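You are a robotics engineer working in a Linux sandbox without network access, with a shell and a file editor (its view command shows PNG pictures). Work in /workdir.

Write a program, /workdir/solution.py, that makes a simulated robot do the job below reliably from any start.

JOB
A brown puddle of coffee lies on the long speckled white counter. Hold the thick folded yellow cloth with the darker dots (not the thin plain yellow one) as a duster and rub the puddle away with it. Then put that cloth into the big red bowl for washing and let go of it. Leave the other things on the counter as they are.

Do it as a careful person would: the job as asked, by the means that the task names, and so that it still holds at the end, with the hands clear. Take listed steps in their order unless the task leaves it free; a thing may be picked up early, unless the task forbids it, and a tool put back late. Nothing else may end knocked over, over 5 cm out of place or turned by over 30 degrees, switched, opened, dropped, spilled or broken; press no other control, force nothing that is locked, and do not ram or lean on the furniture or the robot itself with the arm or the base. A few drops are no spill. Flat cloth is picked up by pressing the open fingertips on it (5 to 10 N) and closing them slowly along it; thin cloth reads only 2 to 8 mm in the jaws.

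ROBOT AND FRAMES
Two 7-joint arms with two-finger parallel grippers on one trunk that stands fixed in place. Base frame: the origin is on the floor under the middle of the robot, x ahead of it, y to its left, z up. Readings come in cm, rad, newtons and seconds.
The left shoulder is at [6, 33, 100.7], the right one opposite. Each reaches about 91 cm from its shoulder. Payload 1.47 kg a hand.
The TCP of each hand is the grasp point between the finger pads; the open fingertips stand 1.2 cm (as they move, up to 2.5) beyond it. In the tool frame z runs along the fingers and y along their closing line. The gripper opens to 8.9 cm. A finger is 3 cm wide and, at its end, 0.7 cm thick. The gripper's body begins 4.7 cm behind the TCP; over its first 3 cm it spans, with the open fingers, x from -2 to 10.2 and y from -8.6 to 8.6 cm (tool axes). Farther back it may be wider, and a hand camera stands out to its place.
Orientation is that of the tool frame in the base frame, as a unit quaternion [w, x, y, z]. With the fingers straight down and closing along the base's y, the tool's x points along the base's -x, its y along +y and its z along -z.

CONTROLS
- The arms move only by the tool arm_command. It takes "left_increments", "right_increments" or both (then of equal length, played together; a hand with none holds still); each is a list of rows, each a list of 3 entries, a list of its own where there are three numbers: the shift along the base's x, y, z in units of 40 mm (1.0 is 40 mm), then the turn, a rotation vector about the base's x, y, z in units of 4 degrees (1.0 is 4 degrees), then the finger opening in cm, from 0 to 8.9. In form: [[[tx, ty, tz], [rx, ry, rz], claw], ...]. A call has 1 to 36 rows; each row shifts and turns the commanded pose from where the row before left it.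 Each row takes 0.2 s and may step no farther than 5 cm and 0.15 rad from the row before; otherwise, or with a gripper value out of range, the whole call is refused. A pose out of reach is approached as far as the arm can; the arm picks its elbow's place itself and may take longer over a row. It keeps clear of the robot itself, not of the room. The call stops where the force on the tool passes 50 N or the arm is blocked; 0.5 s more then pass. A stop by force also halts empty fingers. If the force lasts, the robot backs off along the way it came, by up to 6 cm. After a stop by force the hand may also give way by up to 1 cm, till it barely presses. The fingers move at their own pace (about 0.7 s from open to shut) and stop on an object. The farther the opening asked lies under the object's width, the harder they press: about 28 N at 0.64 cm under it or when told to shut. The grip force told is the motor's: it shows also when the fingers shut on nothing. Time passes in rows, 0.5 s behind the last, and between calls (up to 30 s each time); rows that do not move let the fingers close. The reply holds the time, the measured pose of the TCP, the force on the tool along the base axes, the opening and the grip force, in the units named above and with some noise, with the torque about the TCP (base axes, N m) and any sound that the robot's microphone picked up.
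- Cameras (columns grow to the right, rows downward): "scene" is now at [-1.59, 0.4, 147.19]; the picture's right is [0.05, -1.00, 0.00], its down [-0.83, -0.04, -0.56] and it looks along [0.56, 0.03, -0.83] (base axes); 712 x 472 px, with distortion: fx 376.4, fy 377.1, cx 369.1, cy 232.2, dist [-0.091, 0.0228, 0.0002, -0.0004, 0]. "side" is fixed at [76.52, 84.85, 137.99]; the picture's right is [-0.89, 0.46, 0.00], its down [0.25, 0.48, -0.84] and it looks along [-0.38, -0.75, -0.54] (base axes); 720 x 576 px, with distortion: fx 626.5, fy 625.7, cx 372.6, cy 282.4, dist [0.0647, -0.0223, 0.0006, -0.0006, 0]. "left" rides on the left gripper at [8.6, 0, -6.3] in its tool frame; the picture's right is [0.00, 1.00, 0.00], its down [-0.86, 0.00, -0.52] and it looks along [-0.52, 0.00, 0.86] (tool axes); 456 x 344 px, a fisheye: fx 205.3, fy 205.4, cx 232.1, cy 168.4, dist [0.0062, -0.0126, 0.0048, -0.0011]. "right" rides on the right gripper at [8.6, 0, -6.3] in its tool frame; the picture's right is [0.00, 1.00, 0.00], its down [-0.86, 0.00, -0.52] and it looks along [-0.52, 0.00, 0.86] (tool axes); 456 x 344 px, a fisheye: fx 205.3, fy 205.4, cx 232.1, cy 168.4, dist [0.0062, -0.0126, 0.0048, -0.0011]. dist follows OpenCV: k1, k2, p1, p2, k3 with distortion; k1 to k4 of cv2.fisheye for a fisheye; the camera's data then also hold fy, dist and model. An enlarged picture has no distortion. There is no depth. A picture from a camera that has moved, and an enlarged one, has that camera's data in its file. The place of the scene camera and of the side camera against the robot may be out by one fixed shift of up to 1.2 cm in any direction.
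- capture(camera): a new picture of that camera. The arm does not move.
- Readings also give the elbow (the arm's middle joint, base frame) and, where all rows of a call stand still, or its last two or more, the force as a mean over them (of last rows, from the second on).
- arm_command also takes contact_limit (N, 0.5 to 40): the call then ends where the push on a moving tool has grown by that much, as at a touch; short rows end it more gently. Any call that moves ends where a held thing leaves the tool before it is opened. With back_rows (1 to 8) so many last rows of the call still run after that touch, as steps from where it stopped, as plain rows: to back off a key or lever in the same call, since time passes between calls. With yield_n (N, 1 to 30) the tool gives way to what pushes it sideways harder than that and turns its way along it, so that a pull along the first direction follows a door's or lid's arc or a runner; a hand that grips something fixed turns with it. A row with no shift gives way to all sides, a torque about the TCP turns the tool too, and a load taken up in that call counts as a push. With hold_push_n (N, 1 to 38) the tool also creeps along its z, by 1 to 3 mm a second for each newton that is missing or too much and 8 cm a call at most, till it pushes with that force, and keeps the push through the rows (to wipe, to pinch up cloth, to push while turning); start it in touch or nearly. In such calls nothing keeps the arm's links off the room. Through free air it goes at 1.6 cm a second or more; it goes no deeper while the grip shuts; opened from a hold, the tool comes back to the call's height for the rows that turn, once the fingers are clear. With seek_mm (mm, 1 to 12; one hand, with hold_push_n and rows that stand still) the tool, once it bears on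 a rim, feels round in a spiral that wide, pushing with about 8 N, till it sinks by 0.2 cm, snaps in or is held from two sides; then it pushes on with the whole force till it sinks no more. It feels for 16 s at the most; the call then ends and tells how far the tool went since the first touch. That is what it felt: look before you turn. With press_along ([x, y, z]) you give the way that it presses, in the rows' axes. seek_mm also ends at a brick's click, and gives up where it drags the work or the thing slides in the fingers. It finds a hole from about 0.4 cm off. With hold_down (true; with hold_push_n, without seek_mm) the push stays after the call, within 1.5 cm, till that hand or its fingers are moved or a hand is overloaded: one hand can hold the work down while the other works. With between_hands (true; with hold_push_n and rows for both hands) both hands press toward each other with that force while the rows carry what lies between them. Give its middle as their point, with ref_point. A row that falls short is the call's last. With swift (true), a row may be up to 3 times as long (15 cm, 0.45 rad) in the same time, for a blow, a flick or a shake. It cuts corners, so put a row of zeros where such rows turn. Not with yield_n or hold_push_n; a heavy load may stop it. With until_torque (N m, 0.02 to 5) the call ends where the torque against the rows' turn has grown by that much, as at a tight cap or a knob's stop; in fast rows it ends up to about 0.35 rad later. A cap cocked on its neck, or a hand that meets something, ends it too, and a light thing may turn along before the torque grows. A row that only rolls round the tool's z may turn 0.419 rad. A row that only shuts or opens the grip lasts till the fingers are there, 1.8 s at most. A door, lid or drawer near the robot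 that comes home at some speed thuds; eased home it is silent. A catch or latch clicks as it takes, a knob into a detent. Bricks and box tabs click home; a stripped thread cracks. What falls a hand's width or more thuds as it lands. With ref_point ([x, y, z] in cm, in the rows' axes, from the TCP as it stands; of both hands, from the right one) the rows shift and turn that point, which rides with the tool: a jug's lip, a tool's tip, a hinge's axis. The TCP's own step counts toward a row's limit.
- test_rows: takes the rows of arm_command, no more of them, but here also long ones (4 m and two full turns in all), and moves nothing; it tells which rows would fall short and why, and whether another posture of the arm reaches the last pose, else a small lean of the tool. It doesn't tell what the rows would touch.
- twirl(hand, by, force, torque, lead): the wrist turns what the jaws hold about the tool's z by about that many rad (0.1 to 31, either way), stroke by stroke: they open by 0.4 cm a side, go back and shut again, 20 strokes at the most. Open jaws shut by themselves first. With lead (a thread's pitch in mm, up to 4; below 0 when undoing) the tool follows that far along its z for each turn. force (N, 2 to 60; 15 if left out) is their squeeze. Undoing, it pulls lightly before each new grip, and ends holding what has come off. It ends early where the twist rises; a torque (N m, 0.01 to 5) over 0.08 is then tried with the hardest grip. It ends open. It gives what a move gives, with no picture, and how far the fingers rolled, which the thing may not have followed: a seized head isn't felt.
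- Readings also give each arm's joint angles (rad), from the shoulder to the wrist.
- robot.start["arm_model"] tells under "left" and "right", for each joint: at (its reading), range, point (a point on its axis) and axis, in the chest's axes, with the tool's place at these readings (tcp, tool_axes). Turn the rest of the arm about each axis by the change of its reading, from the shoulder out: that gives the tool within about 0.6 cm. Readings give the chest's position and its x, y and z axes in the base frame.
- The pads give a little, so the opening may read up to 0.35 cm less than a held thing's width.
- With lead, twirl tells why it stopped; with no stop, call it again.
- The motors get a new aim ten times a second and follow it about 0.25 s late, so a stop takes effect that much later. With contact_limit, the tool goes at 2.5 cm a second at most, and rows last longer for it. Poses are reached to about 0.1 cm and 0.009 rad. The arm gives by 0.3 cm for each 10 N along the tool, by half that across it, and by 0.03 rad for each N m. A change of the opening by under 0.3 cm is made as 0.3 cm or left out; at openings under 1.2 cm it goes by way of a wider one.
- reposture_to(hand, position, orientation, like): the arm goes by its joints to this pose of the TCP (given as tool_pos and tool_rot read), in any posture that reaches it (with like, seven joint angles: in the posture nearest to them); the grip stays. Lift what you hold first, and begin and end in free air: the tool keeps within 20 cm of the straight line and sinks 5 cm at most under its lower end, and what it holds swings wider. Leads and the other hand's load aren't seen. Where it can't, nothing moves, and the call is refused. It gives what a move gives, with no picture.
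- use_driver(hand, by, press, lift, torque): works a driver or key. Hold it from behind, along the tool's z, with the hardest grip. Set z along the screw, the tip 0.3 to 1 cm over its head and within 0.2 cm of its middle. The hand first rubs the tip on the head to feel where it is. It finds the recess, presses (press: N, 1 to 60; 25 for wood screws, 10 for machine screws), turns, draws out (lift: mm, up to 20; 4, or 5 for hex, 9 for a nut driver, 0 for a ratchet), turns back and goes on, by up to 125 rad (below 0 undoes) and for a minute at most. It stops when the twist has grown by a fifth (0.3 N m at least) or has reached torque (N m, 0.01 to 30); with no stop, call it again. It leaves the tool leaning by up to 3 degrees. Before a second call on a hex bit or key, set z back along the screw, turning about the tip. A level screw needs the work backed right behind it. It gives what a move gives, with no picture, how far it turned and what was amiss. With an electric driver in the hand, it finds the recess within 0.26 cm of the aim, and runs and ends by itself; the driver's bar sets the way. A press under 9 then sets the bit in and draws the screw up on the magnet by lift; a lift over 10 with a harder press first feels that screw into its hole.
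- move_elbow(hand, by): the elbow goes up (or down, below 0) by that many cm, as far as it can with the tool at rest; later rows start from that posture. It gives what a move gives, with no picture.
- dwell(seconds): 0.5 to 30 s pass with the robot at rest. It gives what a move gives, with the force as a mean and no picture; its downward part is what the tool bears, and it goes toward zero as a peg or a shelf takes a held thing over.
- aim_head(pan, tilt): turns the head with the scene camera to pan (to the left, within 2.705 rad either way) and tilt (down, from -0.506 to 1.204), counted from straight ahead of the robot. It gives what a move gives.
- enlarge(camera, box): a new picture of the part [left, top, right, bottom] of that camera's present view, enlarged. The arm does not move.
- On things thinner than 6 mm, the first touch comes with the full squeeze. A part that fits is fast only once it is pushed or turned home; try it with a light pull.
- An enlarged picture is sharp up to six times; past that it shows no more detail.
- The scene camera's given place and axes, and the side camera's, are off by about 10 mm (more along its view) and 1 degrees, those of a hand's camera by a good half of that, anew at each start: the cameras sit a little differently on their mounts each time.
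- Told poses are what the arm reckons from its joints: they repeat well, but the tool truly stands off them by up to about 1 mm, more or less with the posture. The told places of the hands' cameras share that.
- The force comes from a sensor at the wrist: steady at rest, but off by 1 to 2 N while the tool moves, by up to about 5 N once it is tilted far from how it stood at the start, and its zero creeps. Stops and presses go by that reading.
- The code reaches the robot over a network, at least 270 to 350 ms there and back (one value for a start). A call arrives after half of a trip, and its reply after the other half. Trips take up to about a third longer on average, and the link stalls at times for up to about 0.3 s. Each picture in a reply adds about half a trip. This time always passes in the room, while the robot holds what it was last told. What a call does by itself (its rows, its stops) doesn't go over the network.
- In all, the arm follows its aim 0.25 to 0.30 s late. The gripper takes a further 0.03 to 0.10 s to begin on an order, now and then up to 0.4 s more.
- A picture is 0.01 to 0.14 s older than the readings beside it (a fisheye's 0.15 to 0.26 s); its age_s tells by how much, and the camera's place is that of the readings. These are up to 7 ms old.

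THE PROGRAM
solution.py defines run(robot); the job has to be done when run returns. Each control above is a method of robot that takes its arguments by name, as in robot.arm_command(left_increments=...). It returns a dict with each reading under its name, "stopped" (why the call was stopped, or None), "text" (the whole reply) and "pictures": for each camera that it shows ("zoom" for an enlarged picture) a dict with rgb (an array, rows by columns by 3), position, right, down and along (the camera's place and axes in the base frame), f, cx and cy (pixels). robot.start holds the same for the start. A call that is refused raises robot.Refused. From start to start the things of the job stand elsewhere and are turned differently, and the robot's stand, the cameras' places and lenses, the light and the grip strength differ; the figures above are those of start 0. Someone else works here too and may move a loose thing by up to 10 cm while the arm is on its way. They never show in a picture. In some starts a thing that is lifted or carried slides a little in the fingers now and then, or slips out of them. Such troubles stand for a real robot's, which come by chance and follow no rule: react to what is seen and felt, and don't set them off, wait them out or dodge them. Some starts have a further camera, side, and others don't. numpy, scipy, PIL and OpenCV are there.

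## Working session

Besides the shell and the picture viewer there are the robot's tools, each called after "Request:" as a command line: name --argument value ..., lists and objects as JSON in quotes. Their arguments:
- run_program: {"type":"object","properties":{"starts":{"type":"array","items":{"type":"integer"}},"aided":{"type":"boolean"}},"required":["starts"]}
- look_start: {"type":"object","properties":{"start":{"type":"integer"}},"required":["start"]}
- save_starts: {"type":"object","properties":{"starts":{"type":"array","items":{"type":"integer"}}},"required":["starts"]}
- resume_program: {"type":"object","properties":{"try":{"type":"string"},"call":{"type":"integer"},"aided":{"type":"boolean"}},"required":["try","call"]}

Start 0 reads:
clock: 0.0
left_tool_pos: [35.5, 16.5, 112.46]
left_tool_rot: [0.0, 0.0, 1.0, 0.0]
left_contact_force: [0.0, 0.0, 0.0]
left_ft_torque: [0.0, 0.0, 0.0]
left_gripper_width: 8.88
left_grasp_force: 0.1
left_joint angles: [1.21, -0.536, -0.487, 2.014, -0.243, 1.609, -2.37]
left_elbow: [4.39, 44.09, 128.32]
right_tool_pos: [37.19, -12.14, 114.97]
right_tool_rot: [0.0, -0.001, 1.0, 0.001]
right_contact_force: [0.0, 0.0, 0.0]
right_ft_torque: [0.0, 0.0, 0.0]
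right_gripper_width: 8.88
right_grasp_force: 0.1
right_joint angles: [0.932, -0.323, -0.269, 1.829, -0.084, 1.623, -2.47]
right_elbow: [4.4, -37.5, 130.09]
chest position: [0.01, -0.01, 100.7]
chest axes: [[1.0, 0.0, 0.0], [0.0, 1.0, 0.0], [0.0, 0.0, 1.0]]
head pan, tilt: [0.045, 0.977]
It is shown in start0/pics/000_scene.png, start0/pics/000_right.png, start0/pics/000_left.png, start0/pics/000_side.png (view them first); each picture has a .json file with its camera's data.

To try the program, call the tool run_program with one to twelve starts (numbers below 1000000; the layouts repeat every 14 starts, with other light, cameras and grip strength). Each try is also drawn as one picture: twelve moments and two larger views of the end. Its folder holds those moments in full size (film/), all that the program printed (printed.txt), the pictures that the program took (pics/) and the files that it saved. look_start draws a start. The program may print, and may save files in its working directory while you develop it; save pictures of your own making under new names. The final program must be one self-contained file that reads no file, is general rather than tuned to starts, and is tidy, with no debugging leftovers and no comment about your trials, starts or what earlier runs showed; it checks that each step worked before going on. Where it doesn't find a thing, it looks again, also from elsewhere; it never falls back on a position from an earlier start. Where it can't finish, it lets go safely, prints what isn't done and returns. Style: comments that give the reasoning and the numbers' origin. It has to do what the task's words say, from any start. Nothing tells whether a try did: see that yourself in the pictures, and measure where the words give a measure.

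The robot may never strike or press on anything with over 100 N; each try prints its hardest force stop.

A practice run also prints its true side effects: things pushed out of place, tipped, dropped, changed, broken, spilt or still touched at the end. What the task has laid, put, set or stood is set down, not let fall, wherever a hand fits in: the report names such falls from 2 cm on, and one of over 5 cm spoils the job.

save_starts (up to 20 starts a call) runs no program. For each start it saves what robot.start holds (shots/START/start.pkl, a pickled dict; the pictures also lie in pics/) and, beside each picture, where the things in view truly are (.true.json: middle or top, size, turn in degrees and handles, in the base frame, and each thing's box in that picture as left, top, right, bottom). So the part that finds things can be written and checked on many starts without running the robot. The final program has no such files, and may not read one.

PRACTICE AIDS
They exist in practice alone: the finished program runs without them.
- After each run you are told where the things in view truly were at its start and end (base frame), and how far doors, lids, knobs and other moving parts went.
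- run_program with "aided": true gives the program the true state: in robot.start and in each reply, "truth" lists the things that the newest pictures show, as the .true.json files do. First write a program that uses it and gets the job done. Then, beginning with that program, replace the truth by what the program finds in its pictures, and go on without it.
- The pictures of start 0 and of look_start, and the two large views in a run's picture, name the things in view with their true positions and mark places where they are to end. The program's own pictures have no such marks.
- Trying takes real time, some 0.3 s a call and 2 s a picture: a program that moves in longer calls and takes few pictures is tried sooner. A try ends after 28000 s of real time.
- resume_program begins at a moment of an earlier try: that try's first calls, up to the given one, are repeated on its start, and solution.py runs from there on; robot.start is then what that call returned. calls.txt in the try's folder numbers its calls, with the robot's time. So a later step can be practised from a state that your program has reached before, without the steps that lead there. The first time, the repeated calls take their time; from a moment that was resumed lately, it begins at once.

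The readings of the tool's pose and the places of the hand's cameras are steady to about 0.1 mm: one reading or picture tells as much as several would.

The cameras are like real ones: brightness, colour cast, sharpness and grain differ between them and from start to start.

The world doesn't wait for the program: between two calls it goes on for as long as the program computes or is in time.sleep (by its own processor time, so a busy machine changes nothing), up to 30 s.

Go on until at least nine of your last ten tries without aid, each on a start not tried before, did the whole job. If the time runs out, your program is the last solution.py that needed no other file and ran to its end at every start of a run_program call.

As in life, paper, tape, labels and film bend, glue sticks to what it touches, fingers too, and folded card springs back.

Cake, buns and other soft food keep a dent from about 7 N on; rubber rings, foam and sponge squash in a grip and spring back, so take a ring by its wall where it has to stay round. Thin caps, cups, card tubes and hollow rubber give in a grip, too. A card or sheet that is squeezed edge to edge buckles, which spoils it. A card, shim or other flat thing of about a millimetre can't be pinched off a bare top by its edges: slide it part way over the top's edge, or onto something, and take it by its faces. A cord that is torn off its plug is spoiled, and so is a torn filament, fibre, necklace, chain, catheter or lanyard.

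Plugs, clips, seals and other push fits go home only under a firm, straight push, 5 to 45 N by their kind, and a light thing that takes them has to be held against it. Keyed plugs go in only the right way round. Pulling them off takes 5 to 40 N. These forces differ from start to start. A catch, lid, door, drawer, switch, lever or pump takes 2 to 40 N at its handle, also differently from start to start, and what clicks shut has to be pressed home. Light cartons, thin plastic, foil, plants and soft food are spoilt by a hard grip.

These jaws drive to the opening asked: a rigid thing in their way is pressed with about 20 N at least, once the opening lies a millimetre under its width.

```bash
cd /workdir; ls -laR . | head -50; cat start0/pics/*.json; nproc; free -g
```

```text
.:
total 16
drwxr-xr-x  4 agent agent 4096 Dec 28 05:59 .
drwxr-xr-x 22 root  root  4096 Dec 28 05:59 ..
drwxr-xr-x  2 agent agent 4096 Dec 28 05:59 pics
drwxr-xr-x  3 agent agent 4096 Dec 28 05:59 start0

./pics:
total 8
drwxr-xr-x 2 agent agent 4096 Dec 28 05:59 .
drwxr-xr-x 4 agent agent 4096 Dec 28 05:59 ..

./start0:
total 12
drwxr-xr-x 3 agent agent 4096 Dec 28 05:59 .
drwxr-xr-x 4 agent agent 4096 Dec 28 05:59 ..
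drwxr-xr-x 2 agent agent 4096 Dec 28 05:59 pics

./start0/pics:
total 1640
drwxr-xr-x 2 agent agent   4096 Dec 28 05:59 .
drwxr-xr-x 3 agent agent   4096 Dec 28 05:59 ..
-rw-r--r-- 1 agent agent    269 Jan  1  1970 000_left.json
-rw-r--r-- 1 agent agent 256387 Jan  1  1970 000_left.png
-rw-r--r-- 1 agent agent    268 Jan  1  1970 000_right.json
-rw-r--r-- 1 agent agent 222581 Jan  1  1970 000_right.png
-rw-r--r-- 1 agent agent    272 Jan  1  1970 000_scene.json
-rw-r--r-- 1 agent agent 522741 Jan  1  1970 000_scene.png
-rw-r--r-- 1 agent agent    275 Jan  1  1970 000_side.json
-rw-r--r-- 1 agent agent 644245 Jan  1  1970 000_side.png
{"position": [26.8, 16.47, 118.72], "right": [0.0004, 1.0, -0.0012], "down": [0.8564, 0.0003, 0.5164], "along": [0.5164, -0.0012, -0.8564], "f": 205.3, "cx": 232.1, "cy": 168.4, "fy": 205.4, "dist": [0.0062, -0.0126, 0.0048, -0.0011], "model": "fisheye", "age_s": 0.21}{"position": [28.52, -12.23, 121.27], "right": [-0.0012, 1.0, 0.001], "down": [0.8566, 0.0006, 0.516], "along": [0.516, 0.0015, -0.8566], "f": 205.3, "cx": 232.1, "cy": 168.4, "fy": 205.4, "dist": [0.0062, -0.0126, 0.0048, -0.0011], "model": "fisheye", "age_s": 0.241}{"position": [-1.59, 0.4, 147.19], "right": [0.0459, -0.9989, 0.0], "down": [-0.8284, -0.0381, -0.5588], "along": [0.5582, 0.0257, -0.8293], "f": 376.4, "cx": 369.1, "cy": 232.2, "fy": 377.1, "dist": [-0.091, 0.0228, 0.0002, -0.0004, 0], "model": "radial", "age_s": 0.024}{"position": [76.52, 84.85, 137.99], "right": [-0.8896, 0.4567, 0.0], "down": [0.2463, 0.4797, -0.8422], "along": [-0.3846, -0.7492, -0.5392], "f": 626.5, "cx": 372.6, "cy": 282.4, "fy": 625.7, "dist": [0.0647, -0.0223, 0.0006, -0.0006, 0], "model": "radial", "age_s": 0.037}2
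               total        used        free      shared  buff/cache   available
Mem:               3           0           3           0           0           3
Swap:              0           0           0
```

View /workdir/start0/pics/000_scene.png

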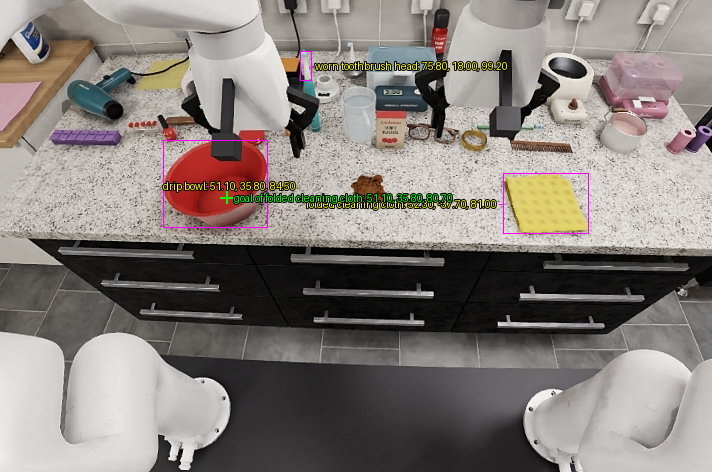

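View /workdir/start0/pics/000_right.png

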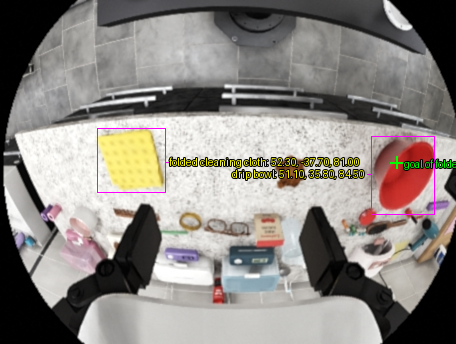

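View /workdir/start0/pics/000_left.png

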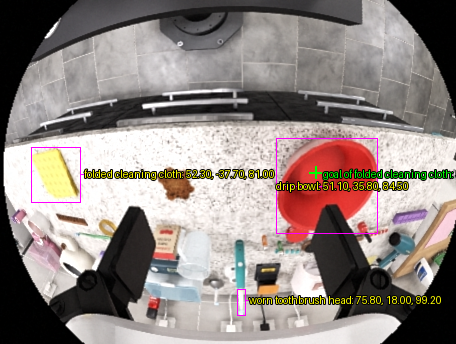

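View /workdir/start0/pics/000_side.png

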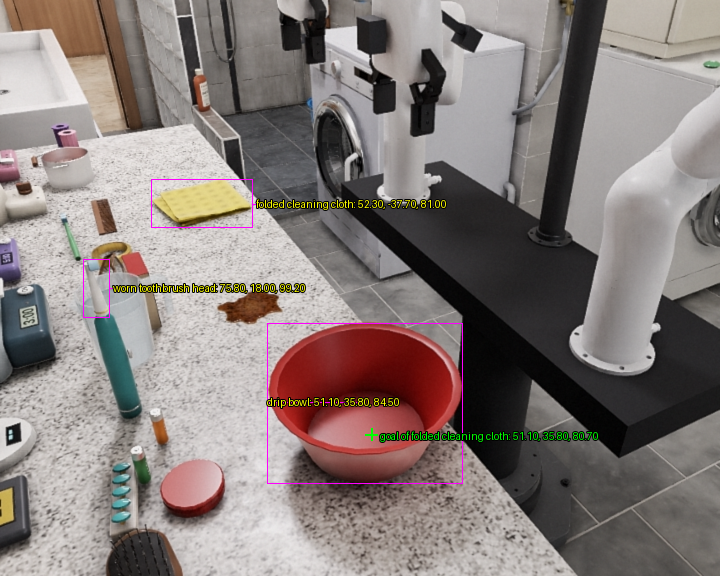

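Request:
save_starts --starts '[0,1,2,3,4,5,6,7,8,9,10,11,12,13,14,15,16,17,18,19]'

```text
shots/0: start.pkl, pics/000_scene.true.json, pics/000_right.true.json, pics/000_left.true.json, pics/000_side.true.json
shots/1: start.pkl, pics/000_scene.true.json, pics/000_right.true.json, pics/000_left.true.json, pics/000_side.true.json
shots/2: start.pkl, pics/000_scene.true.json, pics/000_right.true.json, pics/000_left.true.json, pics/000_side.true.json
shots/3: start.pkl, pics/000_scene.true.json, pics/000_right.true.json, pics/000_left.true.json, pics/000_side.true.json
shots/4: start.pkl, pics/000_scene.true.json, pics/000_right.true.json, pics/000_left.true.json, pics/000_side.true.json
shots/5: start.pkl, pics/000_scene.true.json, pics/000_right.true.json, pics/000_left.true.json, pics/000_side.true.json
shots/6: start.pkl, pics/000_scene.true.json, pics/000_right.true.json, pics/000_left.true.json, pics/000_side.true.json
shots/7: start.pkl, pics/000_scene.true.json, pics/000_right.true.json, pics/000_left.true.json, pics/000_side.true.json
shots/8: start.pkl, pics/000_scene.true.json, pics/000_right.true.json, pics/000_left.true.json, pics/000_side.true.json
shots/9: start.pkl, pics/000_scene.true.json, pics/000_right.true.json, pics/000_left.true.json, pics/000_side.true.json
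shots/10: start.pkl, pics/000_scene.true.json, pics/000_right.true.json, pics/000_left.true.json, pics/000_side.true.json
shots/11: start.pkl, pics/000_scene.true.json, pics/000_right.true.json, pics/000_left.true.json, pics/000_side.true.json
shots/12: start.pkl, pics/000_scene.true.json, pics/000_right.true.json, pics/000_left.true.json, pics/000_side.true.json
shots/13: start.pkl, pics/000_scene.true.json, pics/000_right.true.json, pics/000_left.true.json, pics/000_side.true.json
shots/14: start.pkl, pics/000_scene.true.json, pics/000_right.true.json, pics/000_left.true.json, pics/000_side.true.json
shots/15: start.pkl, pics/000_scene.true.json, pics/000_right.true.json, pics/000_left.true.json, pics/000_side.true.json
shots/16: start.pkl, pics/000_scene.true.json, pics/000_right.true.json, pics/000_left.true.json, pics/000_side.true.json
shots/17: start.pkl, pics/000_scene.true.json, pics/000_right.true.json, pics/000_left.true.json, pics/000_side.true.json
shots/18: start.pkl, pics/000_scene.true.json, pics/000_right.true.json, pics/000_left.true.json, pics/000_side.true.json
shots/19: start.pkl, pics/000_scene.true.json, pics/000_right.true.json, pics/000_left.true.json, pics/000_side.true.json
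```

```bash
cd /workdir; ls shots/0 shots/0/pics; cat shots/0/pics/000_scene.true.json; echo; python3 -c "
import pickle,json
s=pickle.load(open('shots/0/start.pkl','rb'))
for k,v in s.items():
    if k=='pictures':
        for c,p in v.items(): print(c,{a:(b.shape if a=='rgb' else b) for a,b in p.items()})
    else: print(k,repr(v))
for i in range(20):
    s=pickle.load(open(f'shots/{i}/start.pkl','rb'))
    print(i,s['left_tool_pos'],s['right_tool_pos'],s['head pan, tilt'] if 'head pan, tilt' in s else '',s['pictures']['scene']['position'],list(s['pictures']))
    for t in json.load(open(f'shots/{i}/pics/000_scene.true.json')): print('    ',t)
"; python3 -c "import cv2,scipy,numpy,sys;print(cv2.__version__,scipy.__version__,numpy.__version__,sys.version)"
```

```text
shots/0:
pics
start.pkl

shots/0/pics:
000_left.json
000_left.png
000_left.true.json
000_right.json
000_right.png
000_right.true.json
000_scene.json
000_scene.png
000_scene.true.json
000_side.json
000_side.png
000_side.true.json
{"time_s": 0.0, "things": [{"name": "folded cleaning cloth", "centre": [52.3, -37.7, 81.0], "size": [16.1, 16.8, 2.0], "yaw": 95.0, "tilt": 0, "foot_top_z": [79.9, 82.1], "box": [503, 173, 588, 233]}, {"name": "drip bowl", "centre": [51.1, 35.8, 84.5], "size": [22.4, 21.8, 9.1], "yaw": 109.0, "tilt": 0, "foot_top_z": [80.0, 89.1], "box": [163, 140, 267, 227]}, {"name": "worn toothbrush head", "centre": [75.8, 18.0, 99.2], "size": [1.4, 1.8, 7.0], "yaw": -90.0, "tilt": 0, "foot_top_z": [95.6, 102.7], "box": [300, 51, 311, 80]}]}
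stopped None
text 'clock: 0.0\nleft_tool_pos: [35.5, 16.5, 112.46]\nleft_tool_rot: [0.0, 0.0, 1.0, 0.0]\nleft_contact_force: [0.0, 0.0, 0.0]\nleft_ft_torque: [0.0, 0.0, 0.0]\nleft_gripper_width: 8.88\nleft_grasp_force: 0.1\nleft_joint angles: [1.21, -0.536, -0.487, 2.014, -0.243, 1.609, -2.37]\nleft_elbow: [4.39, 44.09, 128.32]\nright_tool_pos: [37.19, -12.14, 114.97]\nright_tool_rot: [0.0, -0.001, 1.0, 0.001]\nright_contact_force: [0.0, 0.0, 0.0]\nright_ft_torque: [0.0, 0.0, 0.0]\nright_gripper_width: 8.88\nright_grasp_force: 0.1\nright_joint angles: [0.932, -0.323, -0.269, 1.829, -0.084, 1.623, -2.47]\nright_elbow: [4.4, -37.5, 130.09]\nchest position: [0.01, -0.01, 100.7]\nchest axes: [[1.0, 0.0, 0.0], [0.0, 1.0, 0.0], [0.0, 0.0, 1.0]]\nhead pan, tilt: [0.045, 0.977]'
clock 0.0
left_tool_pos [35.5, 16.5, 112.46]
left_tool_rot [0.0, 0.0, 1.0, 0.0]
left_contact_force [0.0, 0.0, 0.0]
left_ft_torque [0.0, 0.0, 0.0]
left_gripper_width 8.88
left_grasp_force 0.1
left_joint angles [1.21, -0.536, -0.487, 2.014, -0.243, 1.609, -2.37]
left_elbow [4.39, 44.09, 128.32]
right_tool_pos [37.19, -12.14, 114.97]
right_tool_rot [0.0, -0.001, 1.0, 0.001]
right_contact_force [0.0, 0.0, 0.0]
right_ft_torque [0.0, 0.0, 0.0]
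right_gripper_width 8.88
right_grasp_force 0.1
right_joint angles [0.932, -0.323, -0.269, 1.829, -0.084, 1.623, -2.47]
right_elbow [4.4, -37.5, 130.09]
chest position [0.01, -0.01, 100.7]
chest axes [[1.0, 0.0, 0.0], [0.0, 1.0, 0.0], [0.0, 0.0, 1.0]]
head pan, tilt [0.045, 0.977]
scene {'position': array([ -1.59,   0.4 , 147.19]), 'right': array([ 0.0459, -0.9989,  0.    ]), 'down': array([-0.8284, -0.0381, -0.5588]), 'along': array([ 0.5582,  0.0257, -0.8293]), 'f': 376.4, 'cx': 369.1, 'cy': 232.2, 'fy': 377.1, 'dist': array([-0.091 ,  0.0228,  0.0002, -0.0004,  0.    ]), 'model': 'radial', 'age_s': 0.024, 'rgb': (472, 712, 3)}
right {'position': array([ 28.52, -12.23, 121.27]), 'right': array([-0.0012,  1.    ,  0.001 ]), 'down': array([8.566e-01, 6.000e-04, 5.160e-01]), 'along': array([ 0.516 ,  0.0015, -0.8566]), 'f': 205.3, 'cx': 232.1, 'cy': 168.4, 'fy': 205.4, 'dist': array([ 0.0062, -0.0126,  0.0048, -0.0011]), 'model': 'fisheye', 'age_s': 0.241, 'rgb': (344, 456, 3)}
left {'position': array([ 26.8 ,  16.47, 118.72]), 'right': array([ 4.0e-04,  1.0e+00, -1.2e-03]), 'down': array([8.564e-01, 3.000e-04, 5.164e-01]), 'along': array([ 0.5164, -0.0012, -0.8564]), 'f': 205.3, 'cx': 232.1, 'cy': 168.4, 'fy': 205.4, 'dist': array([ 0.0062, -0.0126,  0.0048, -0.0011]), 'model': 'fisheye', 'age_s': 0.21, 'rgb': (344, 456, 3)}
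side {'position': array([ 76.52,  84.85, 137.99]), 'right': array([-0.8896,  0.4567,  0.    ]), 'down': array([ 0.2463,  0.4797, -0.8422]), 'along': array([-0.3846, -0.7492, -0.5392]), 'f': 626.5, 'cx': 372.6, 'cy': 282.4, 'fy': 625.7, 'dist': array([ 0.0647, -0.0223,  0.0006, -0.0006,  0.    ]), 'model': 'radial', 'age_s': 0.037, 'rgb': (576, 720, 3)}
arm_model {'left': {'at': [1.20916, -0.53634, -0.48764, 2.01376, -0.2419, 1.60919, -2.37033], 'range': [[-3.05433, 3.05433], [-2.02458, 2.05949], [-3.05433, 3.05433], [-0.05236, 3.15905], [-3.05433, 3.05433], [-1.65806, 3.10669], [-3.05433, 3.05433]], 'point': [[6.0, 33.0, 0.0], [6.0, 33.0, 0.0], [0.7, 47.0, 25.19], [4.42, 44.15, 27.56], [30.03, 21.82, 36.42], [30.03, 21.82, 36.42], [35.48, 16.51, 26.73]], 'axis': [[0.0, 0.0, -1.0], [0.9353, 0.3537, 0.0], [0.1808, -0.478, -0.8596], [0.6838, 0.6892, -0.2394], [-0.7161, 0.6968, -0.0394], [0.6974, 0.7167, -0.0001], [-0.0007, 0.0008, 1.0]], 'slides': [False, False, False, False, False, False, False], 'tcp': [35.49, 16.5, 11.75], 'tool_axes': [[-1.0, 0.0004, -0.0007], [0.0004, 1.0, -0.0008], [0.0007, -0.0008, -1.0]]}, 'right': {'at': [0.93288, -0.32358, -0.26861, 1.82945, -0.0836, 1.62385, -2.46964], 'range': [[-3.05433, 3.05433], [-2.02458, 2.05949], [-3.05433, 3.05433], [-0.05236, 3.15905], [-3.05433, 3.05433], [-1.65806, 3.10669], [-3.05433, 3.05433]], 'point': [[6.0, -33.0, 0.0], [6.0, -33.0, 0.0], [0.45, -40.48, 27.78], [4.43, -37.46, 29.39], [31.26, -16.91, 38.94], [31.26, -16.91, 38.94], [37.2, -12.16, 29.25]], 'axis': [[0.0, 0.0, 1.0], [-0.8033, 0.5956, 0.0], [-0.1894, -0.2554, 0.9481], [-0.6246, 0.7764, 0.0844], [0.7809, 0.6224, 0.0538], [-0.6233, 0.782, 0.001], [0.0, 0.0013, -1.0]], 'slides': [False, False, False, False, False, False, False], 'tcp': [37.2, -12.14, 14.27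], 'tool_axes': [[-1.0, -0.0011, 0.0], [-0.0011, 1.0, 0.0013], [0.0, 0.0013, -1.0]]}}
0 [35.5, 16.5, 112.46] [37.19, -12.14, 114.97] [0.045, 0.977] [ -1.59   0.4  147.19] ['scene', 'right', 'left', 'side']
     time_s
     things
1 [34.62, 18.24, 119.57] [34.55, -18.51, 116.44] [0.147, 1.028] [ -2.11   1.19 146.76] ['scene', 'right', 'left', 'side']
     time_s
     things
2 [34.41, 18.68, 119.98] [37.71, -10.63, 117.03] [0.201, 0.857] [ -0.83   1.91 148.29] ['scene', 'right', 'left', 'side']
     time_s
     things
3 [33.23, 20.71, 118.09] [38.26, -8.4, 111.87] [0.065, 0.784] [ -0.17   0.65 148.99] ['scene', 'right', 'left', 'side']
     time_s
     things
4 [36.29, 14.68, 118.09] [35.01, -17.5, 115.07] [0.04, 0.801] [ -0.26   0.4  148.84] ['scene', 'right', 'left', 'side']
     time_s
     things
5 [40.12, 23.01, 110.74] [35.65, -16.19, 115.59] [0.192, 1.004] [ -1.96   1.61 146.97] ['scene', 'right', 'left', 'side']
     time_s
     things
6 [38.53, 6.98, 110.43] [42.51, -24.54, 114.8] [-0.236, 0.874] [ -1.03  -2.19 148.13] ['scene', 'right', 'left', 'side']
     time_s
     things
7 [37.65, 10.49, 119.07] [42.92, -25.04, 115.63] [-0.059, 0.899] [ -0.98  -0.56 147.9 ] ['scene', 'right', 'left', 'side']
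     time_s
     things
8 [37.13, 12.38, 118.36] [36.85, -27.99, 112.53] [-0.106, 1.077] [ -2.49  -0.82 146.37] ['scene', 'right', 'left', 'side']
     time_s
     things
9 [36.95, 12.99, 116.14] [32.0, -22.59, 115.31] [0.016, 0.806] [ -0.29   0.16 148.77] ['scene', 'right', 'left', 'side']
     time_s
     things
10 [36.79, 13.53, 114.65] [35.11, -17.31, 111.37] [0.178, 1.019] [ -2.05   1.46 146.84] ['scene', 'right', 'left', 'side']
     time_s
     things
11 [36.83, 13.3, 110.64] [36.52, -14.02, 115.41] [0.073, 0.901] [ -0.99   0.68 147.88] ['scene', 'right', 'left', 'side']
     time_s
     things
12 [36.88, 13.17, 113.91] [34.92, -17.74, 118.41] [-0.009, 0.831] [-4.6000e-01 -9.0000e-02  1.4854e+02] ['scene', 'right', 'left', 'side']
     time_s
     things
13 [36.93, 13.07, 119.52] [32.17, -22.47, 116.25] [-0.244, 0.949] [ -1.61  -2.14 147.44] ['scene', 'right', 'left', 'side']
     time_s
     things
14 [34.65, 18.28, 112.24] [37.18, -12.14, 117.52] [0.113, 0.997] [ -1.8    0.97 147.03] ['scene', 'right', 'left', 'side']
     time_s
     things
15 [34.82, 17.99, 120.96] [34.68, -18.2, 113.64] [0.201, 1.052] [ -2.39   1.59 146.57] ['scene', 'right', 'left', 'side']
     time_s
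     things
16 [36.52, 14.15, 114.6] [35.62, -16.14, 120.71] [0.075, 0.99] [ -1.7    0.64 147.09] ['scene', 'right', 'left', 'side']
     time_s
     things
17 [35.96, 15.44, 117.76] [36.69, -13.65, 112.5] [0.023, 0.801] [ -0.26   0.22 148.83] ['scene', 'right', 'left', 'side']
     time_s
     things
18 [37.26, 12.07, 120.46] [36.96, -13.01, 115.02] [0.164, 1.03] [ -2.14   1.33 146.74] ['scene', 'right', 'left', 'side']
     time_s
     things
19 [36.52, 14.12, 120.06] [37.03, -12.82, 111.95] [0.281, 0.953] [ -1.72   2.45 147.41] ['scene', 'right', 'left', 'side']
     time_s
     things
4.12.0 1.16.1 2.3.5 3.13.15 (main, Aug  5 2026, 12:25:43) [GCC 15.3.0]
```

```bash
cd /workdir; mkdir -p v; python3 -c "
import pickle,json,cv2,numpy as np
for i in range(20):
    print(i)
    d={}
    for c in ['scene','left','right','side']:
        for t in json.load(open(f'shots/{i}/pics/000_{c}.true.json'))['things']: d[t['name']]=t
    for t in d.values(): print('    ',{k:v for k,v in t.items() if k!='box'})
for k in range(5):
    ims=[]
    for i in range(4*k,4*k+4):
        im=pickle.load(open(f'shots/{i}/start.pkl','rb'))['pictures']['scene']['rgb'][:,:,::-1].copy()
        cv2.putText(im,str(i),(10,460),0,1,(0,0,255),2); ims.append(im)
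    cv2.imwrite(f'v/scene{k}.png',np.vstack([np.hstack(ims[:2]),np.hstack(ims[2:])]))
"
```

```text
0
     {'name': 'folded cleaning cloth', 'centre': [52.3, -37.7, 81.0], 'size': [16.1, 16.8, 2.0], 'yaw': 95.0, 'tilt': 0, 'foot_top_z': [79.9, 82.1]}
     {'name': 'drip bowl', 'centre': [51.1, 35.8, 84.5], 'size': [22.4, 21.8, 9.1], 'yaw': 109.0, 'tilt': 0, 'foot_top_z': [80.0, 89.1]}
     {'name': 'worn toothbrush head', 'centre': [75.8, 18.0, 99.2], 'size': [1.4, 1.8, 7.0], 'yaw': -90.0, 'tilt': 0, 'foot_top_z': [95.6, 102.7]}
1
     {'name': 'folded cleaning cloth', 'centre': [52.3, -37.0, 81.0], 'size': [16.1, 16.8, 2.0], 'yaw': -56.0, 'tilt': 0, 'foot_top_z': [79.9, 82.1]}
     {'name': 'drip bowl', 'centre': [50.6, 39.3, 84.5], 'size': [22.4, 21.8, 9.1], 'yaw': -78.0, 'tilt': 0, 'foot_top_z': [80.0, 89.1]}
2
     {'name': 'folded cleaning cloth', 'centre': [54.8, -23.3, 81.0], 'size': [16.1, 16.8, 2.0], 'yaw': 117.0, 'tilt': 0, 'foot_top_z': [79.9, 82.1]}
     {'name': 'drip bowl', 'centre': [51.0, 29.1, 84.5], 'size': [22.4, 21.8, 9.1], 'yaw': -5.0, 'tilt': 0, 'foot_top_z': [80.0, 89.1]}
3
     {'name': 'folded cleaning cloth', 'centre': [49.3, -20.3, 81.0], 'size': [16.1, 16.8, 2.0], 'yaw': -48.0, 'tilt': 0, 'foot_top_z': [79.9, 82.1]}
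     {'name': 'drip bowl', 'centre': [49.7, 36.6, 84.5], 'size': [22.4, 21.8, 9.1], 'yaw': -3.0, 'tilt': 0, 'foot_top_z': [80.0, 89.1]}
     {'name': 'fabric plasters box', 'centre': [65.1, -6.9, 85.0], 'size': [7.0, 2.6, 10.0], 'yaw': -89.0, 'tilt': 0, 'foot_top_z': [80.0, 90.0]}
     {'name': 'worn toothbrush head', 'centre': [70.8, 13.0, 99.2], 'size': [1.4, 1.8, 7.0], 'yaw': -90.0, 'tilt': 0, 'foot_top_z': [95.6, 102.7]}
     {'name': 'measuring jug', 'centre': [67.4, 0.3, 85.8], 'size': [13.0, 8.4, 11.5], 'yaw': 20.0, 'tilt': 0, 'foot_top_z': [80.0, 91.5]}
     {'name': 'folded glasses', 'centre': [69.0, -18.0, 82.1], 'size': [13.8, 5.0, 4.1], 'yaw': -100.0, 'tilt': 0, 'foot_top_z': [80.0, 84.1]}
     {'name': 'electric toothbrush button', 'centre': [69.3, 13.0, 89.0], 'handles': [[69.1, 13.0, 89.0]], 'moves': 'slides', 'axis': [1.0, 0.0, 0.0], 'now': -0.0, 'shut_open': [0.0, 0.3]}
4
     {'name': 'folded cleaning cloth', 'centre': [55.1, -28.9, 81.0], 'size': [16.1, 16.8, 2.0], 'yaw': -2.0, 'tilt': 0, 'foot_top_z': [79.9, 82.1]}
     {'name': 'drip bowl', 'centre': [55.9, 30.0, 84.5], 'size': [22.4, 21.8, 9.1], 'yaw': -89.0, 'tilt': 0, 'foot_top_z': [80.0, 89.1]}
5
     {'name': 'folded cleaning cloth', 'centre': [51.1, -20.1, 81.0], 'size': [16.1, 16.8, 2.0], 'yaw': 9.0, 'tilt': 0, 'foot_top_z': [79.9, 82.1]}
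     {'name': 'drip bowl', 'centre': [45.5, 29.6, 84.5], 'size': [22.4, 21.8, 9.1], 'yaw': 5.0, 'tilt': 0, 'foot_top_z': [80.0, 89.1]}
     {'name': 'worn toothbrush head', 'centre': [70.8, 13.0, 99.2], 'size': [1.4, 1.8, 7.0], 'yaw': -90.0, 'tilt': 0, 'foot_top_z': [95.6, 102.7]}
     {'name': 'electric toothbrush button', 'centre': [69.3, 13.0, 89.0], 'handles': [[69.1, 13.0, 89.0]], 'moves': 'slides', 'axis': [1.0, 0.0, 0.0], 'now': -0.0, 'shut_open': [0.0, 0.3]}
     {'name': 'electric toothbrush', 'centre': [71.0, 13.0, 87.8], 'size': [2.8, 2.8, 15.6], 'yaw': -90.0, 'tilt': 0, 'foot_top_z': [80.0, 95.6]}
     {'name': 'rechargeable battery', 'centre': [71.5, 25.0, 82.4], 'size': [1.4, 1.4, 4.9], 'yaw': -90.0, 'tilt': 0, 'foot_top_z': [80.0, 84.9]}
     {'name': 'powder compact lid', 'centre': [67.0, 29.5, 81.5], 'handles': [[63.7, 30.1, 81.5]], 'moves': 'turns', 'axis': [0.17, 0.98, 0.0], 'pivot': [70.5, 28.9, 81.2], 'now': -0.0, 'shut_open': [0.0, 115.0]}
     {'name': 'powder compact', 'centre': [67.0, 29.5, 80.5], 'size': [6.8, 6.8, 1.1], 'yaw': -100.0, 'tilt': 0, 'foot_top_z': [80.0, 81.1]}
     {'name': 'fabric plasters box', 'centre': [65.1, -6.9, 85.0], 'size': [7.0, 2.6, 10.0], 'yaw': -89.0, 'tilt': 0, 'foot_top_z': [80.0, 90.0]}
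     {'name': 'measuring jug', 'centre': [67.4, 0.2, 85.8], 'size': [13.0, 8.4, 11.5], 'yaw': 20.0, 'tilt': 0, 'foot_top_z': [80.0, 91.5]}
6
     {'name': 'folded cleaning cloth', 'centre': [50.6, -48.3, 81.0], 'size': [16.1, 16.8, 2.0], 'yaw': 162.0, 'tilt': 0, 'foot_top_z': [79.9, 82.1]}
     {'name': 'drip bowl', 'centre': [53.0, 21.0, 84.5], 'size': [22.4, 21.8, 9.1], 'yaw': -8.0, 'tilt': 0, 'foot_top_z': [80.0, 89.1]}
     {'name': 'worn toothbrush head', 'centre': [75.8, 8.0, 99.2], 'size': [1.4, 1.8, 7.0], 'yaw': -90.0, 'tilt': 0, 'foot_top_z': [95.6, 102.7]}
     {'name': 'electric toothbrush button', 'centre': [74.3, 8.0, 89.0], 'handles': [[74.1, 8.0, 89.0]], 'moves': 'slides', 'axis': [1.0, 0.0, 0.0], 'now': -0.0, 'shut_open': [0.0, 0.3]}
     {'name': 'fabric plasters box', 'centre': [70.1, -11.9, 85.0], 'size': [7.0, 2.6, 10.0], 'yaw': -89.0, 'tilt': 0, 'foot_top_z': [80.0, 90.0]}
     {'name': 'electric toothbrush', 'centre': [76.0, 8.0, 87.8], 'size': [2.8, 2.8, 15.6], 'yaw': -90.0, 'tilt': 0, 'foot_top_z': [80.0, 95.6]}
     {'name': 'measuring jug', 'centre': [72.4, -4.8, 85.8], 'size': [13.0, 8.4, 11.5], 'yaw': 20.0, 'tilt': 0, 'foot_top_z': [80.0, 91.5]}
     {'name': 'folded glasses', 'centre': [74.0, -23.0, 82.1], 'size': [13.8, 5.0, 4.1], 'yaw': -100.0, 'tilt': 0, 'foot_top_z': [80.0, 84.1]}
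7
     {'name': 'folded cleaning cloth', 'centre': [51.2, -28.6, 81.0], 'size': [16.1, 16.8, 2.0], 'yaw': -23.0, 'tilt': 0, 'foot_top_z': [79.9, 82.1]}
     {'name': 'drip bowl', 'centre': [52.0, 25.8, 84.5], 'size': [22.4, 21.8, 9.1], 'yaw': 72.0, 'tilt': 0, 'foot_top_z': [80.0, 89.1]}
     {'name': 'worn toothbrush head', 'centre': [75.8, 13.0, 99.2], 'size': [1.4, 1.8, 7.0], 'yaw': -90.0, 'tilt': 0, 'foot_top_z': [95.6, 102.7]}
     {'name': 'fabric plasters box', 'centre': [70.1, -6.9, 85.0], 'size': [7.0, 2.6, 10.0], 'yaw': -89.0, 'tilt': 0, 'foot_top_z': [80.0, 90.0]}
8
     {'name': 'folded cleaning cloth', 'centre': [44.5, -40.6, 81.0], 'size': [16.1, 16.8, 2.0], 'yaw': -168.0, 'tilt': 0, 'foot_top_z': [79.9, 82.1]}
     {'name': 'drip bowl', 'centre': [45.2, 21.5, 84.5], 'size': [22.4, 21.8, 9.1], 'yaw': -85.0, 'tilt': 0, 'foot_top_z': [80.0, 89.1]}
     {'name': 'worn toothbrush head', 'centre': [70.8, 13.0, 99.2], 'size': [1.4, 1.8, 7.0], 'yaw': -90.0, 'tilt': 0, 'foot_top_z': [95.6, 102.7]}
     {'name': 'bangle', 'centre': [67.0, -28.8, 80.8], 'size': [6.8, 6.5, 1.6], 'yaw': 180.0, 'tilt': 0, 'foot_top_z': [80.0, 81.6]}
     {'name': 'fabric plasters box', 'centre': [65.1, -6.9, 85.0], 'size': [7.0, 2.6, 10.0], 'yaw': -89.0, 'tilt': 0, 'foot_top_z': [80.0, 90.0]}
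     {'name': 'folded glasses', 'centre': [69.0, -18.0, 82.1], 'size': [13.8, 5.0, 4.1], 'yaw': -100.0, 'tilt': 0, 'foot_top_z': [80.0, 84.1]}
9
     {'name': 'folded cleaning cloth', 'centre': [53.5, -52.5, 81.0], 'size': [16.1, 16.8, 2.0], 'yaw': -80.0, 'tilt': 0, 'foot_top_z': [79.9, 82.1]}
     {'name': 'drip bowl', 'centre': [51.4, 40.6, 84.5], 'size': [22.4, 21.8, 9.1], 'yaw': -85.0, 'tilt': 0, 'foot_top_z': [80.0, 89.1]}
     {'name': 'worn toothbrush head', 'centre': [75.8, 8.0, 99.2], 'size': [1.4, 1.8, 7.0], 'yaw': -90.0, 'tilt': 0, 'foot_top_z': [95.6, 102.7]}
10
     {'name': 'folded cleaning cloth', 'centre': [49.5, -26.7, 81.0], 'size': [16.1, 16.8, 2.0], 'yaw': -166.0, 'tilt': 0, 'foot_top_z': [79.9, 82.1]}
     {'name': 'drip bowl', 'centre': [53.8, 28.2, 84.5], 'size': [22.4, 21.8, 9.1], 'yaw': -178.0, 'tilt': 0, 'foot_top_z': [80.0, 89.1]}
     {'name': 'worn toothbrush head', 'centre': [75.8, 13.0, 99.2], 'size': [1.4, 1.8, 7.0], 'yaw': -90.0, 'tilt': 0, 'foot_top_z': [95.6, 102.7]}
     {'name': 'fabric plasters box', 'centre': [70.1, -6.9, 85.0], 'size': [7.0, 2.6, 10.0], 'yaw': -89.0, 'tilt': 0, 'foot_top_z': [80.0, 90.0]}
11
     {'name': 'folded cleaning cloth', 'centre': [53.0, -39.0, 81.0], 'size': [16.1, 16.8, 2.0], 'yaw': -143.0, 'tilt': 0, 'foot_top_z': [79.9, 82.1]}
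     {'name': 'drip bowl', 'centre': [52.0, 36.5, 84.5], 'size': [22.4, 21.8, 9.1], 'yaw': -83.0, 'tilt': 0, 'foot_top_z': [80.0, 89.1]}
     {'name': 'worn toothbrush head', 'centre': [75.8, 13.0, 99.2], 'size': [1.4, 1.8, 7.0], 'yaw': -90.0, 'tilt': 0, 'foot_top_z': [95.6, 102.7]}
     {'name': 'electric toothbrush button', 'centre': [74.3, 13.0, 89.0], 'handles': [[74.1, 13.0, 89.0]], 'moves': 'slides', 'axis': [1.0, 0.0, 0.0], 'now': -0.0, 'shut_open': [0.0, 0.3]}
12
     {'name': 'folded cleaning cloth', 'centre': [44.6, -27.2, 81.0], 'size': [16.1, 16.8, 2.0], 'yaw': 66.0, 'tilt': 0, 'foot_top_z': [79.9, 82.1]}
     {'name': 'drip bowl', 'centre': [49.0, 23.0, 84.5], 'size': [22.4, 21.8, 9.1], 'yaw': 180.0, 'tilt': 0, 'foot_top_z': [80.0, 89.1]}
     {'name': 'worn toothbrush head', 'centre': [70.8, 13.0, 99.2], 'size': [1.4, 1.8, 7.0], 'yaw': -90.0, 'tilt': 0, 'foot_top_z': [95.6, 102.7]}
     {'name': 'electric toothbrush button', 'centre': [69.3, 13.0, 89.0], 'handles': [[69.1, 13.0, 89.0]], 'moves': 'slides', 'axis': [1.0, 0.0, 0.0], 'now': -0.0, 'shut_open': [0.0, 0.3]}
     {'name': 'electric toothbrush', 'centre': [71.0, 13.0, 87.8], 'size': [2.8, 2.8, 15.6], 'yaw': -90.0, 'tilt': 0, 'foot_top_z': [80.0, 95.6]}
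     {'name': 'measuring jug', 'centre': [67.4, 0.2, 85.8], 'size': [13.0, 8.4, 11.5], 'yaw': 20.0, 'tilt': 0, 'foot_top_z': [80.0, 91.5]}
13
     {'name': 'folded cleaning cloth', 'centre': [48.7, -32.5, 81.0], 'size': [16.1, 16.8, 2.0], 'yaw': -6.0, 'tilt': 0, 'foot_top_z': [79.9, 82.1]}
     {'name': 'drip bowl', 'centre': [54.0, 18.0, 84.5], 'size': [22.4, 21.8, 9.1], 'yaw': 180.0, 'tilt': 0, 'foot_top_z': [80.0, 89.1]}
     {'name': 'worn toothbrush head', 'centre': [75.8, 8.0, 99.2], 'size': [1.4, 1.8, 7.0], 'yaw': -90.0, 'tilt': 0, 'foot_top_z': [95.6, 102.7]}
14
     {'name': 'folded cleaning cloth', 'centre': [52.3, -37.7, 81.0], 'size': [16.1, 16.8, 2.0], 'yaw': 95.0, 'tilt': 0, 'foot_top_z': [79.9, 82.1]}
     {'name': 'drip bowl', 'centre': [51.1, 35.8, 84.5], 'size': [22.4, 21.8, 9.1], 'yaw': 109.0, 'tilt': 0, 'foot_top_z': [80.0, 89.1]}
     {'name': 'worn toothbrush head', 'centre': [75.8, 18.0, 99.2], 'size': [1.4, 1.8, 7.0], 'yaw': -90.0, 'tilt': 0, 'foot_top_z': [95.6, 102.7]}
15
     {'name': 'folded cleaning cloth', 'centre': [52.3, -37.0, 81.0], 'size': [16.1, 16.8, 2.0], 'yaw': -56.0, 'tilt': 0, 'foot_top_z': [79.9, 82.1]}
     {'name': 'drip bowl', 'centre': [50.6, 39.3, 84.5], 'size': [22.4, 21.8, 9.1], 'yaw': -78.0, 'tilt': 0, 'foot_top_z': [80.0, 89.1]}
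16
     {'name': 'folded cleaning cloth', 'centre': [54.8, -23.3, 81.0], 'size': [16.1, 16.8, 2.0], 'yaw': 117.0, 'tilt': 0, 'foot_top_z': [79.9, 82.1]}
     {'name': 'drip bowl', 'centre': [51.0, 29.1, 84.5], 'size': [22.4, 21.8, 9.1], 'yaw': -5.0, 'tilt': 0, 'foot_top_z': [80.0, 89.1]}
     {'name': 'worn toothbrush head', 'centre': [75.8, 18.0, 99.2], 'size': [1.4, 1.8, 7.0], 'yaw': -90.0, 'tilt': 0, 'foot_top_z': [95.6, 102.7]}
17
     {'name': 'folded cleaning cloth', 'centre': [49.3, -20.3, 81.0], 'size': [16.1, 16.8, 2.0], 'yaw': -48.0, 'tilt': 0, 'foot_top_z': [79.9, 82.1]}
     {'name': 'drip bowl', 'centre': [49.7, 36.6, 84.5], 'size': [22.4, 21.8, 9.1], 'yaw': -3.0, 'tilt': 0, 'foot_top_z': [80.0, 89.1]}
     {'name': 'worn toothbrush head', 'centre': [70.8, 13.0, 99.2], 'size': [1.4, 1.8, 7.0], 'yaw': -90.0, 'tilt': 0, 'foot_top_z': [95.6, 102.7]}
     {'name': 'fabric plasters box', 'centre': [65.1, -6.9, 85.0], 'size': [7.0, 2.6, 10.0], 'yaw': -89.0, 'tilt': 0, 'foot_top_z': [80.0, 90.0]}
     {'name': 'folded glasses', 'centre': [69.0, -18.0, 82.1], 'size': [13.8, 5.0, 4.1], 'yaw': -100.0, 'tilt': 0, 'foot_top_z': [80.0, 84.1]}
     {'name': 'electric toothbrush button', 'centre': [69.3, 13.0, 89.0], 'handles': [[69.1, 13.0, 89.0]], 'moves': 'slides', 'axis': [1.0, 0.0, 0.0], 'now': -0.0, 'shut_open': [0.0, 0.3]}
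     {'name': 'measuring jug', 'centre': [67.4, 0.2, 85.8], 'size': [13.0, 8.4, 11.5], 'yaw': 20.0, 'tilt': 0, 'foot_top_z': [80.0, 91.5]}
18
     {'name': 'folded cleaning cloth', 'centre': [55.1, -28.9, 81.0], 'size': [16.1, 16.8, 2.0], 'yaw': -2.0, 'tilt': 0, 'foot_top_z': [79.9, 82.1]}
     {'name': 'drip bowl', 'centre': [55.9, 30.0, 84.5], 'size': [22.4, 21.8, 9.1], 'yaw': -89.0, 'tilt': 0, 'foot_top_z': [80.0, 89.1]}
19
     {'name': 'folded cleaning cloth', 'centre': [51.1, -20.1, 81.0], 'size': [16.1, 16.8, 2.0], 'yaw': 9.0, 'tilt': 0, 'foot_top_z': [79.9, 82.1]}
     {'name': 'drip bowl', 'centre': [45.5, 29.6, 84.5], 'size': [22.4, 21.8, 9.1], 'yaw': 5.0, 'tilt': 0, 'foot_top_z': [80.0, 89.1]}
     {'name': 'fabric plasters box', 'centre': [65.1, -6.9, 85.0], 'size': [7.0, 2.6, 10.0], 'yaw': -89.0, 'tilt': 0, 'foot_top_z': [80.0, 90.0]}
     {'name': 'worn toothbrush head', 'centre': [70.8, 13.0, 99.2], 'size': [1.4, 1.8, 7.0], 'yaw': -90.0, 'tilt': 0, 'foot_top_z': [95.6, 102.7]}
     {'name': 'folded glasses', 'centre': [69.0, -18.0, 82.1], 'size': [13.8, 5.0, 4.1], 'yaw': -100.0, 'tilt': 0, 'foot_top_z': [80.0, 84.1]}
     {'name': 'measuring jug', 'centre': [67.4, 0.2, 85.8], 'size': [13.0, 8.4, 11.5], 'yaw': 20.0, 'tilt': 0, 'foot_top_z': [80.0, 91.5]}
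```

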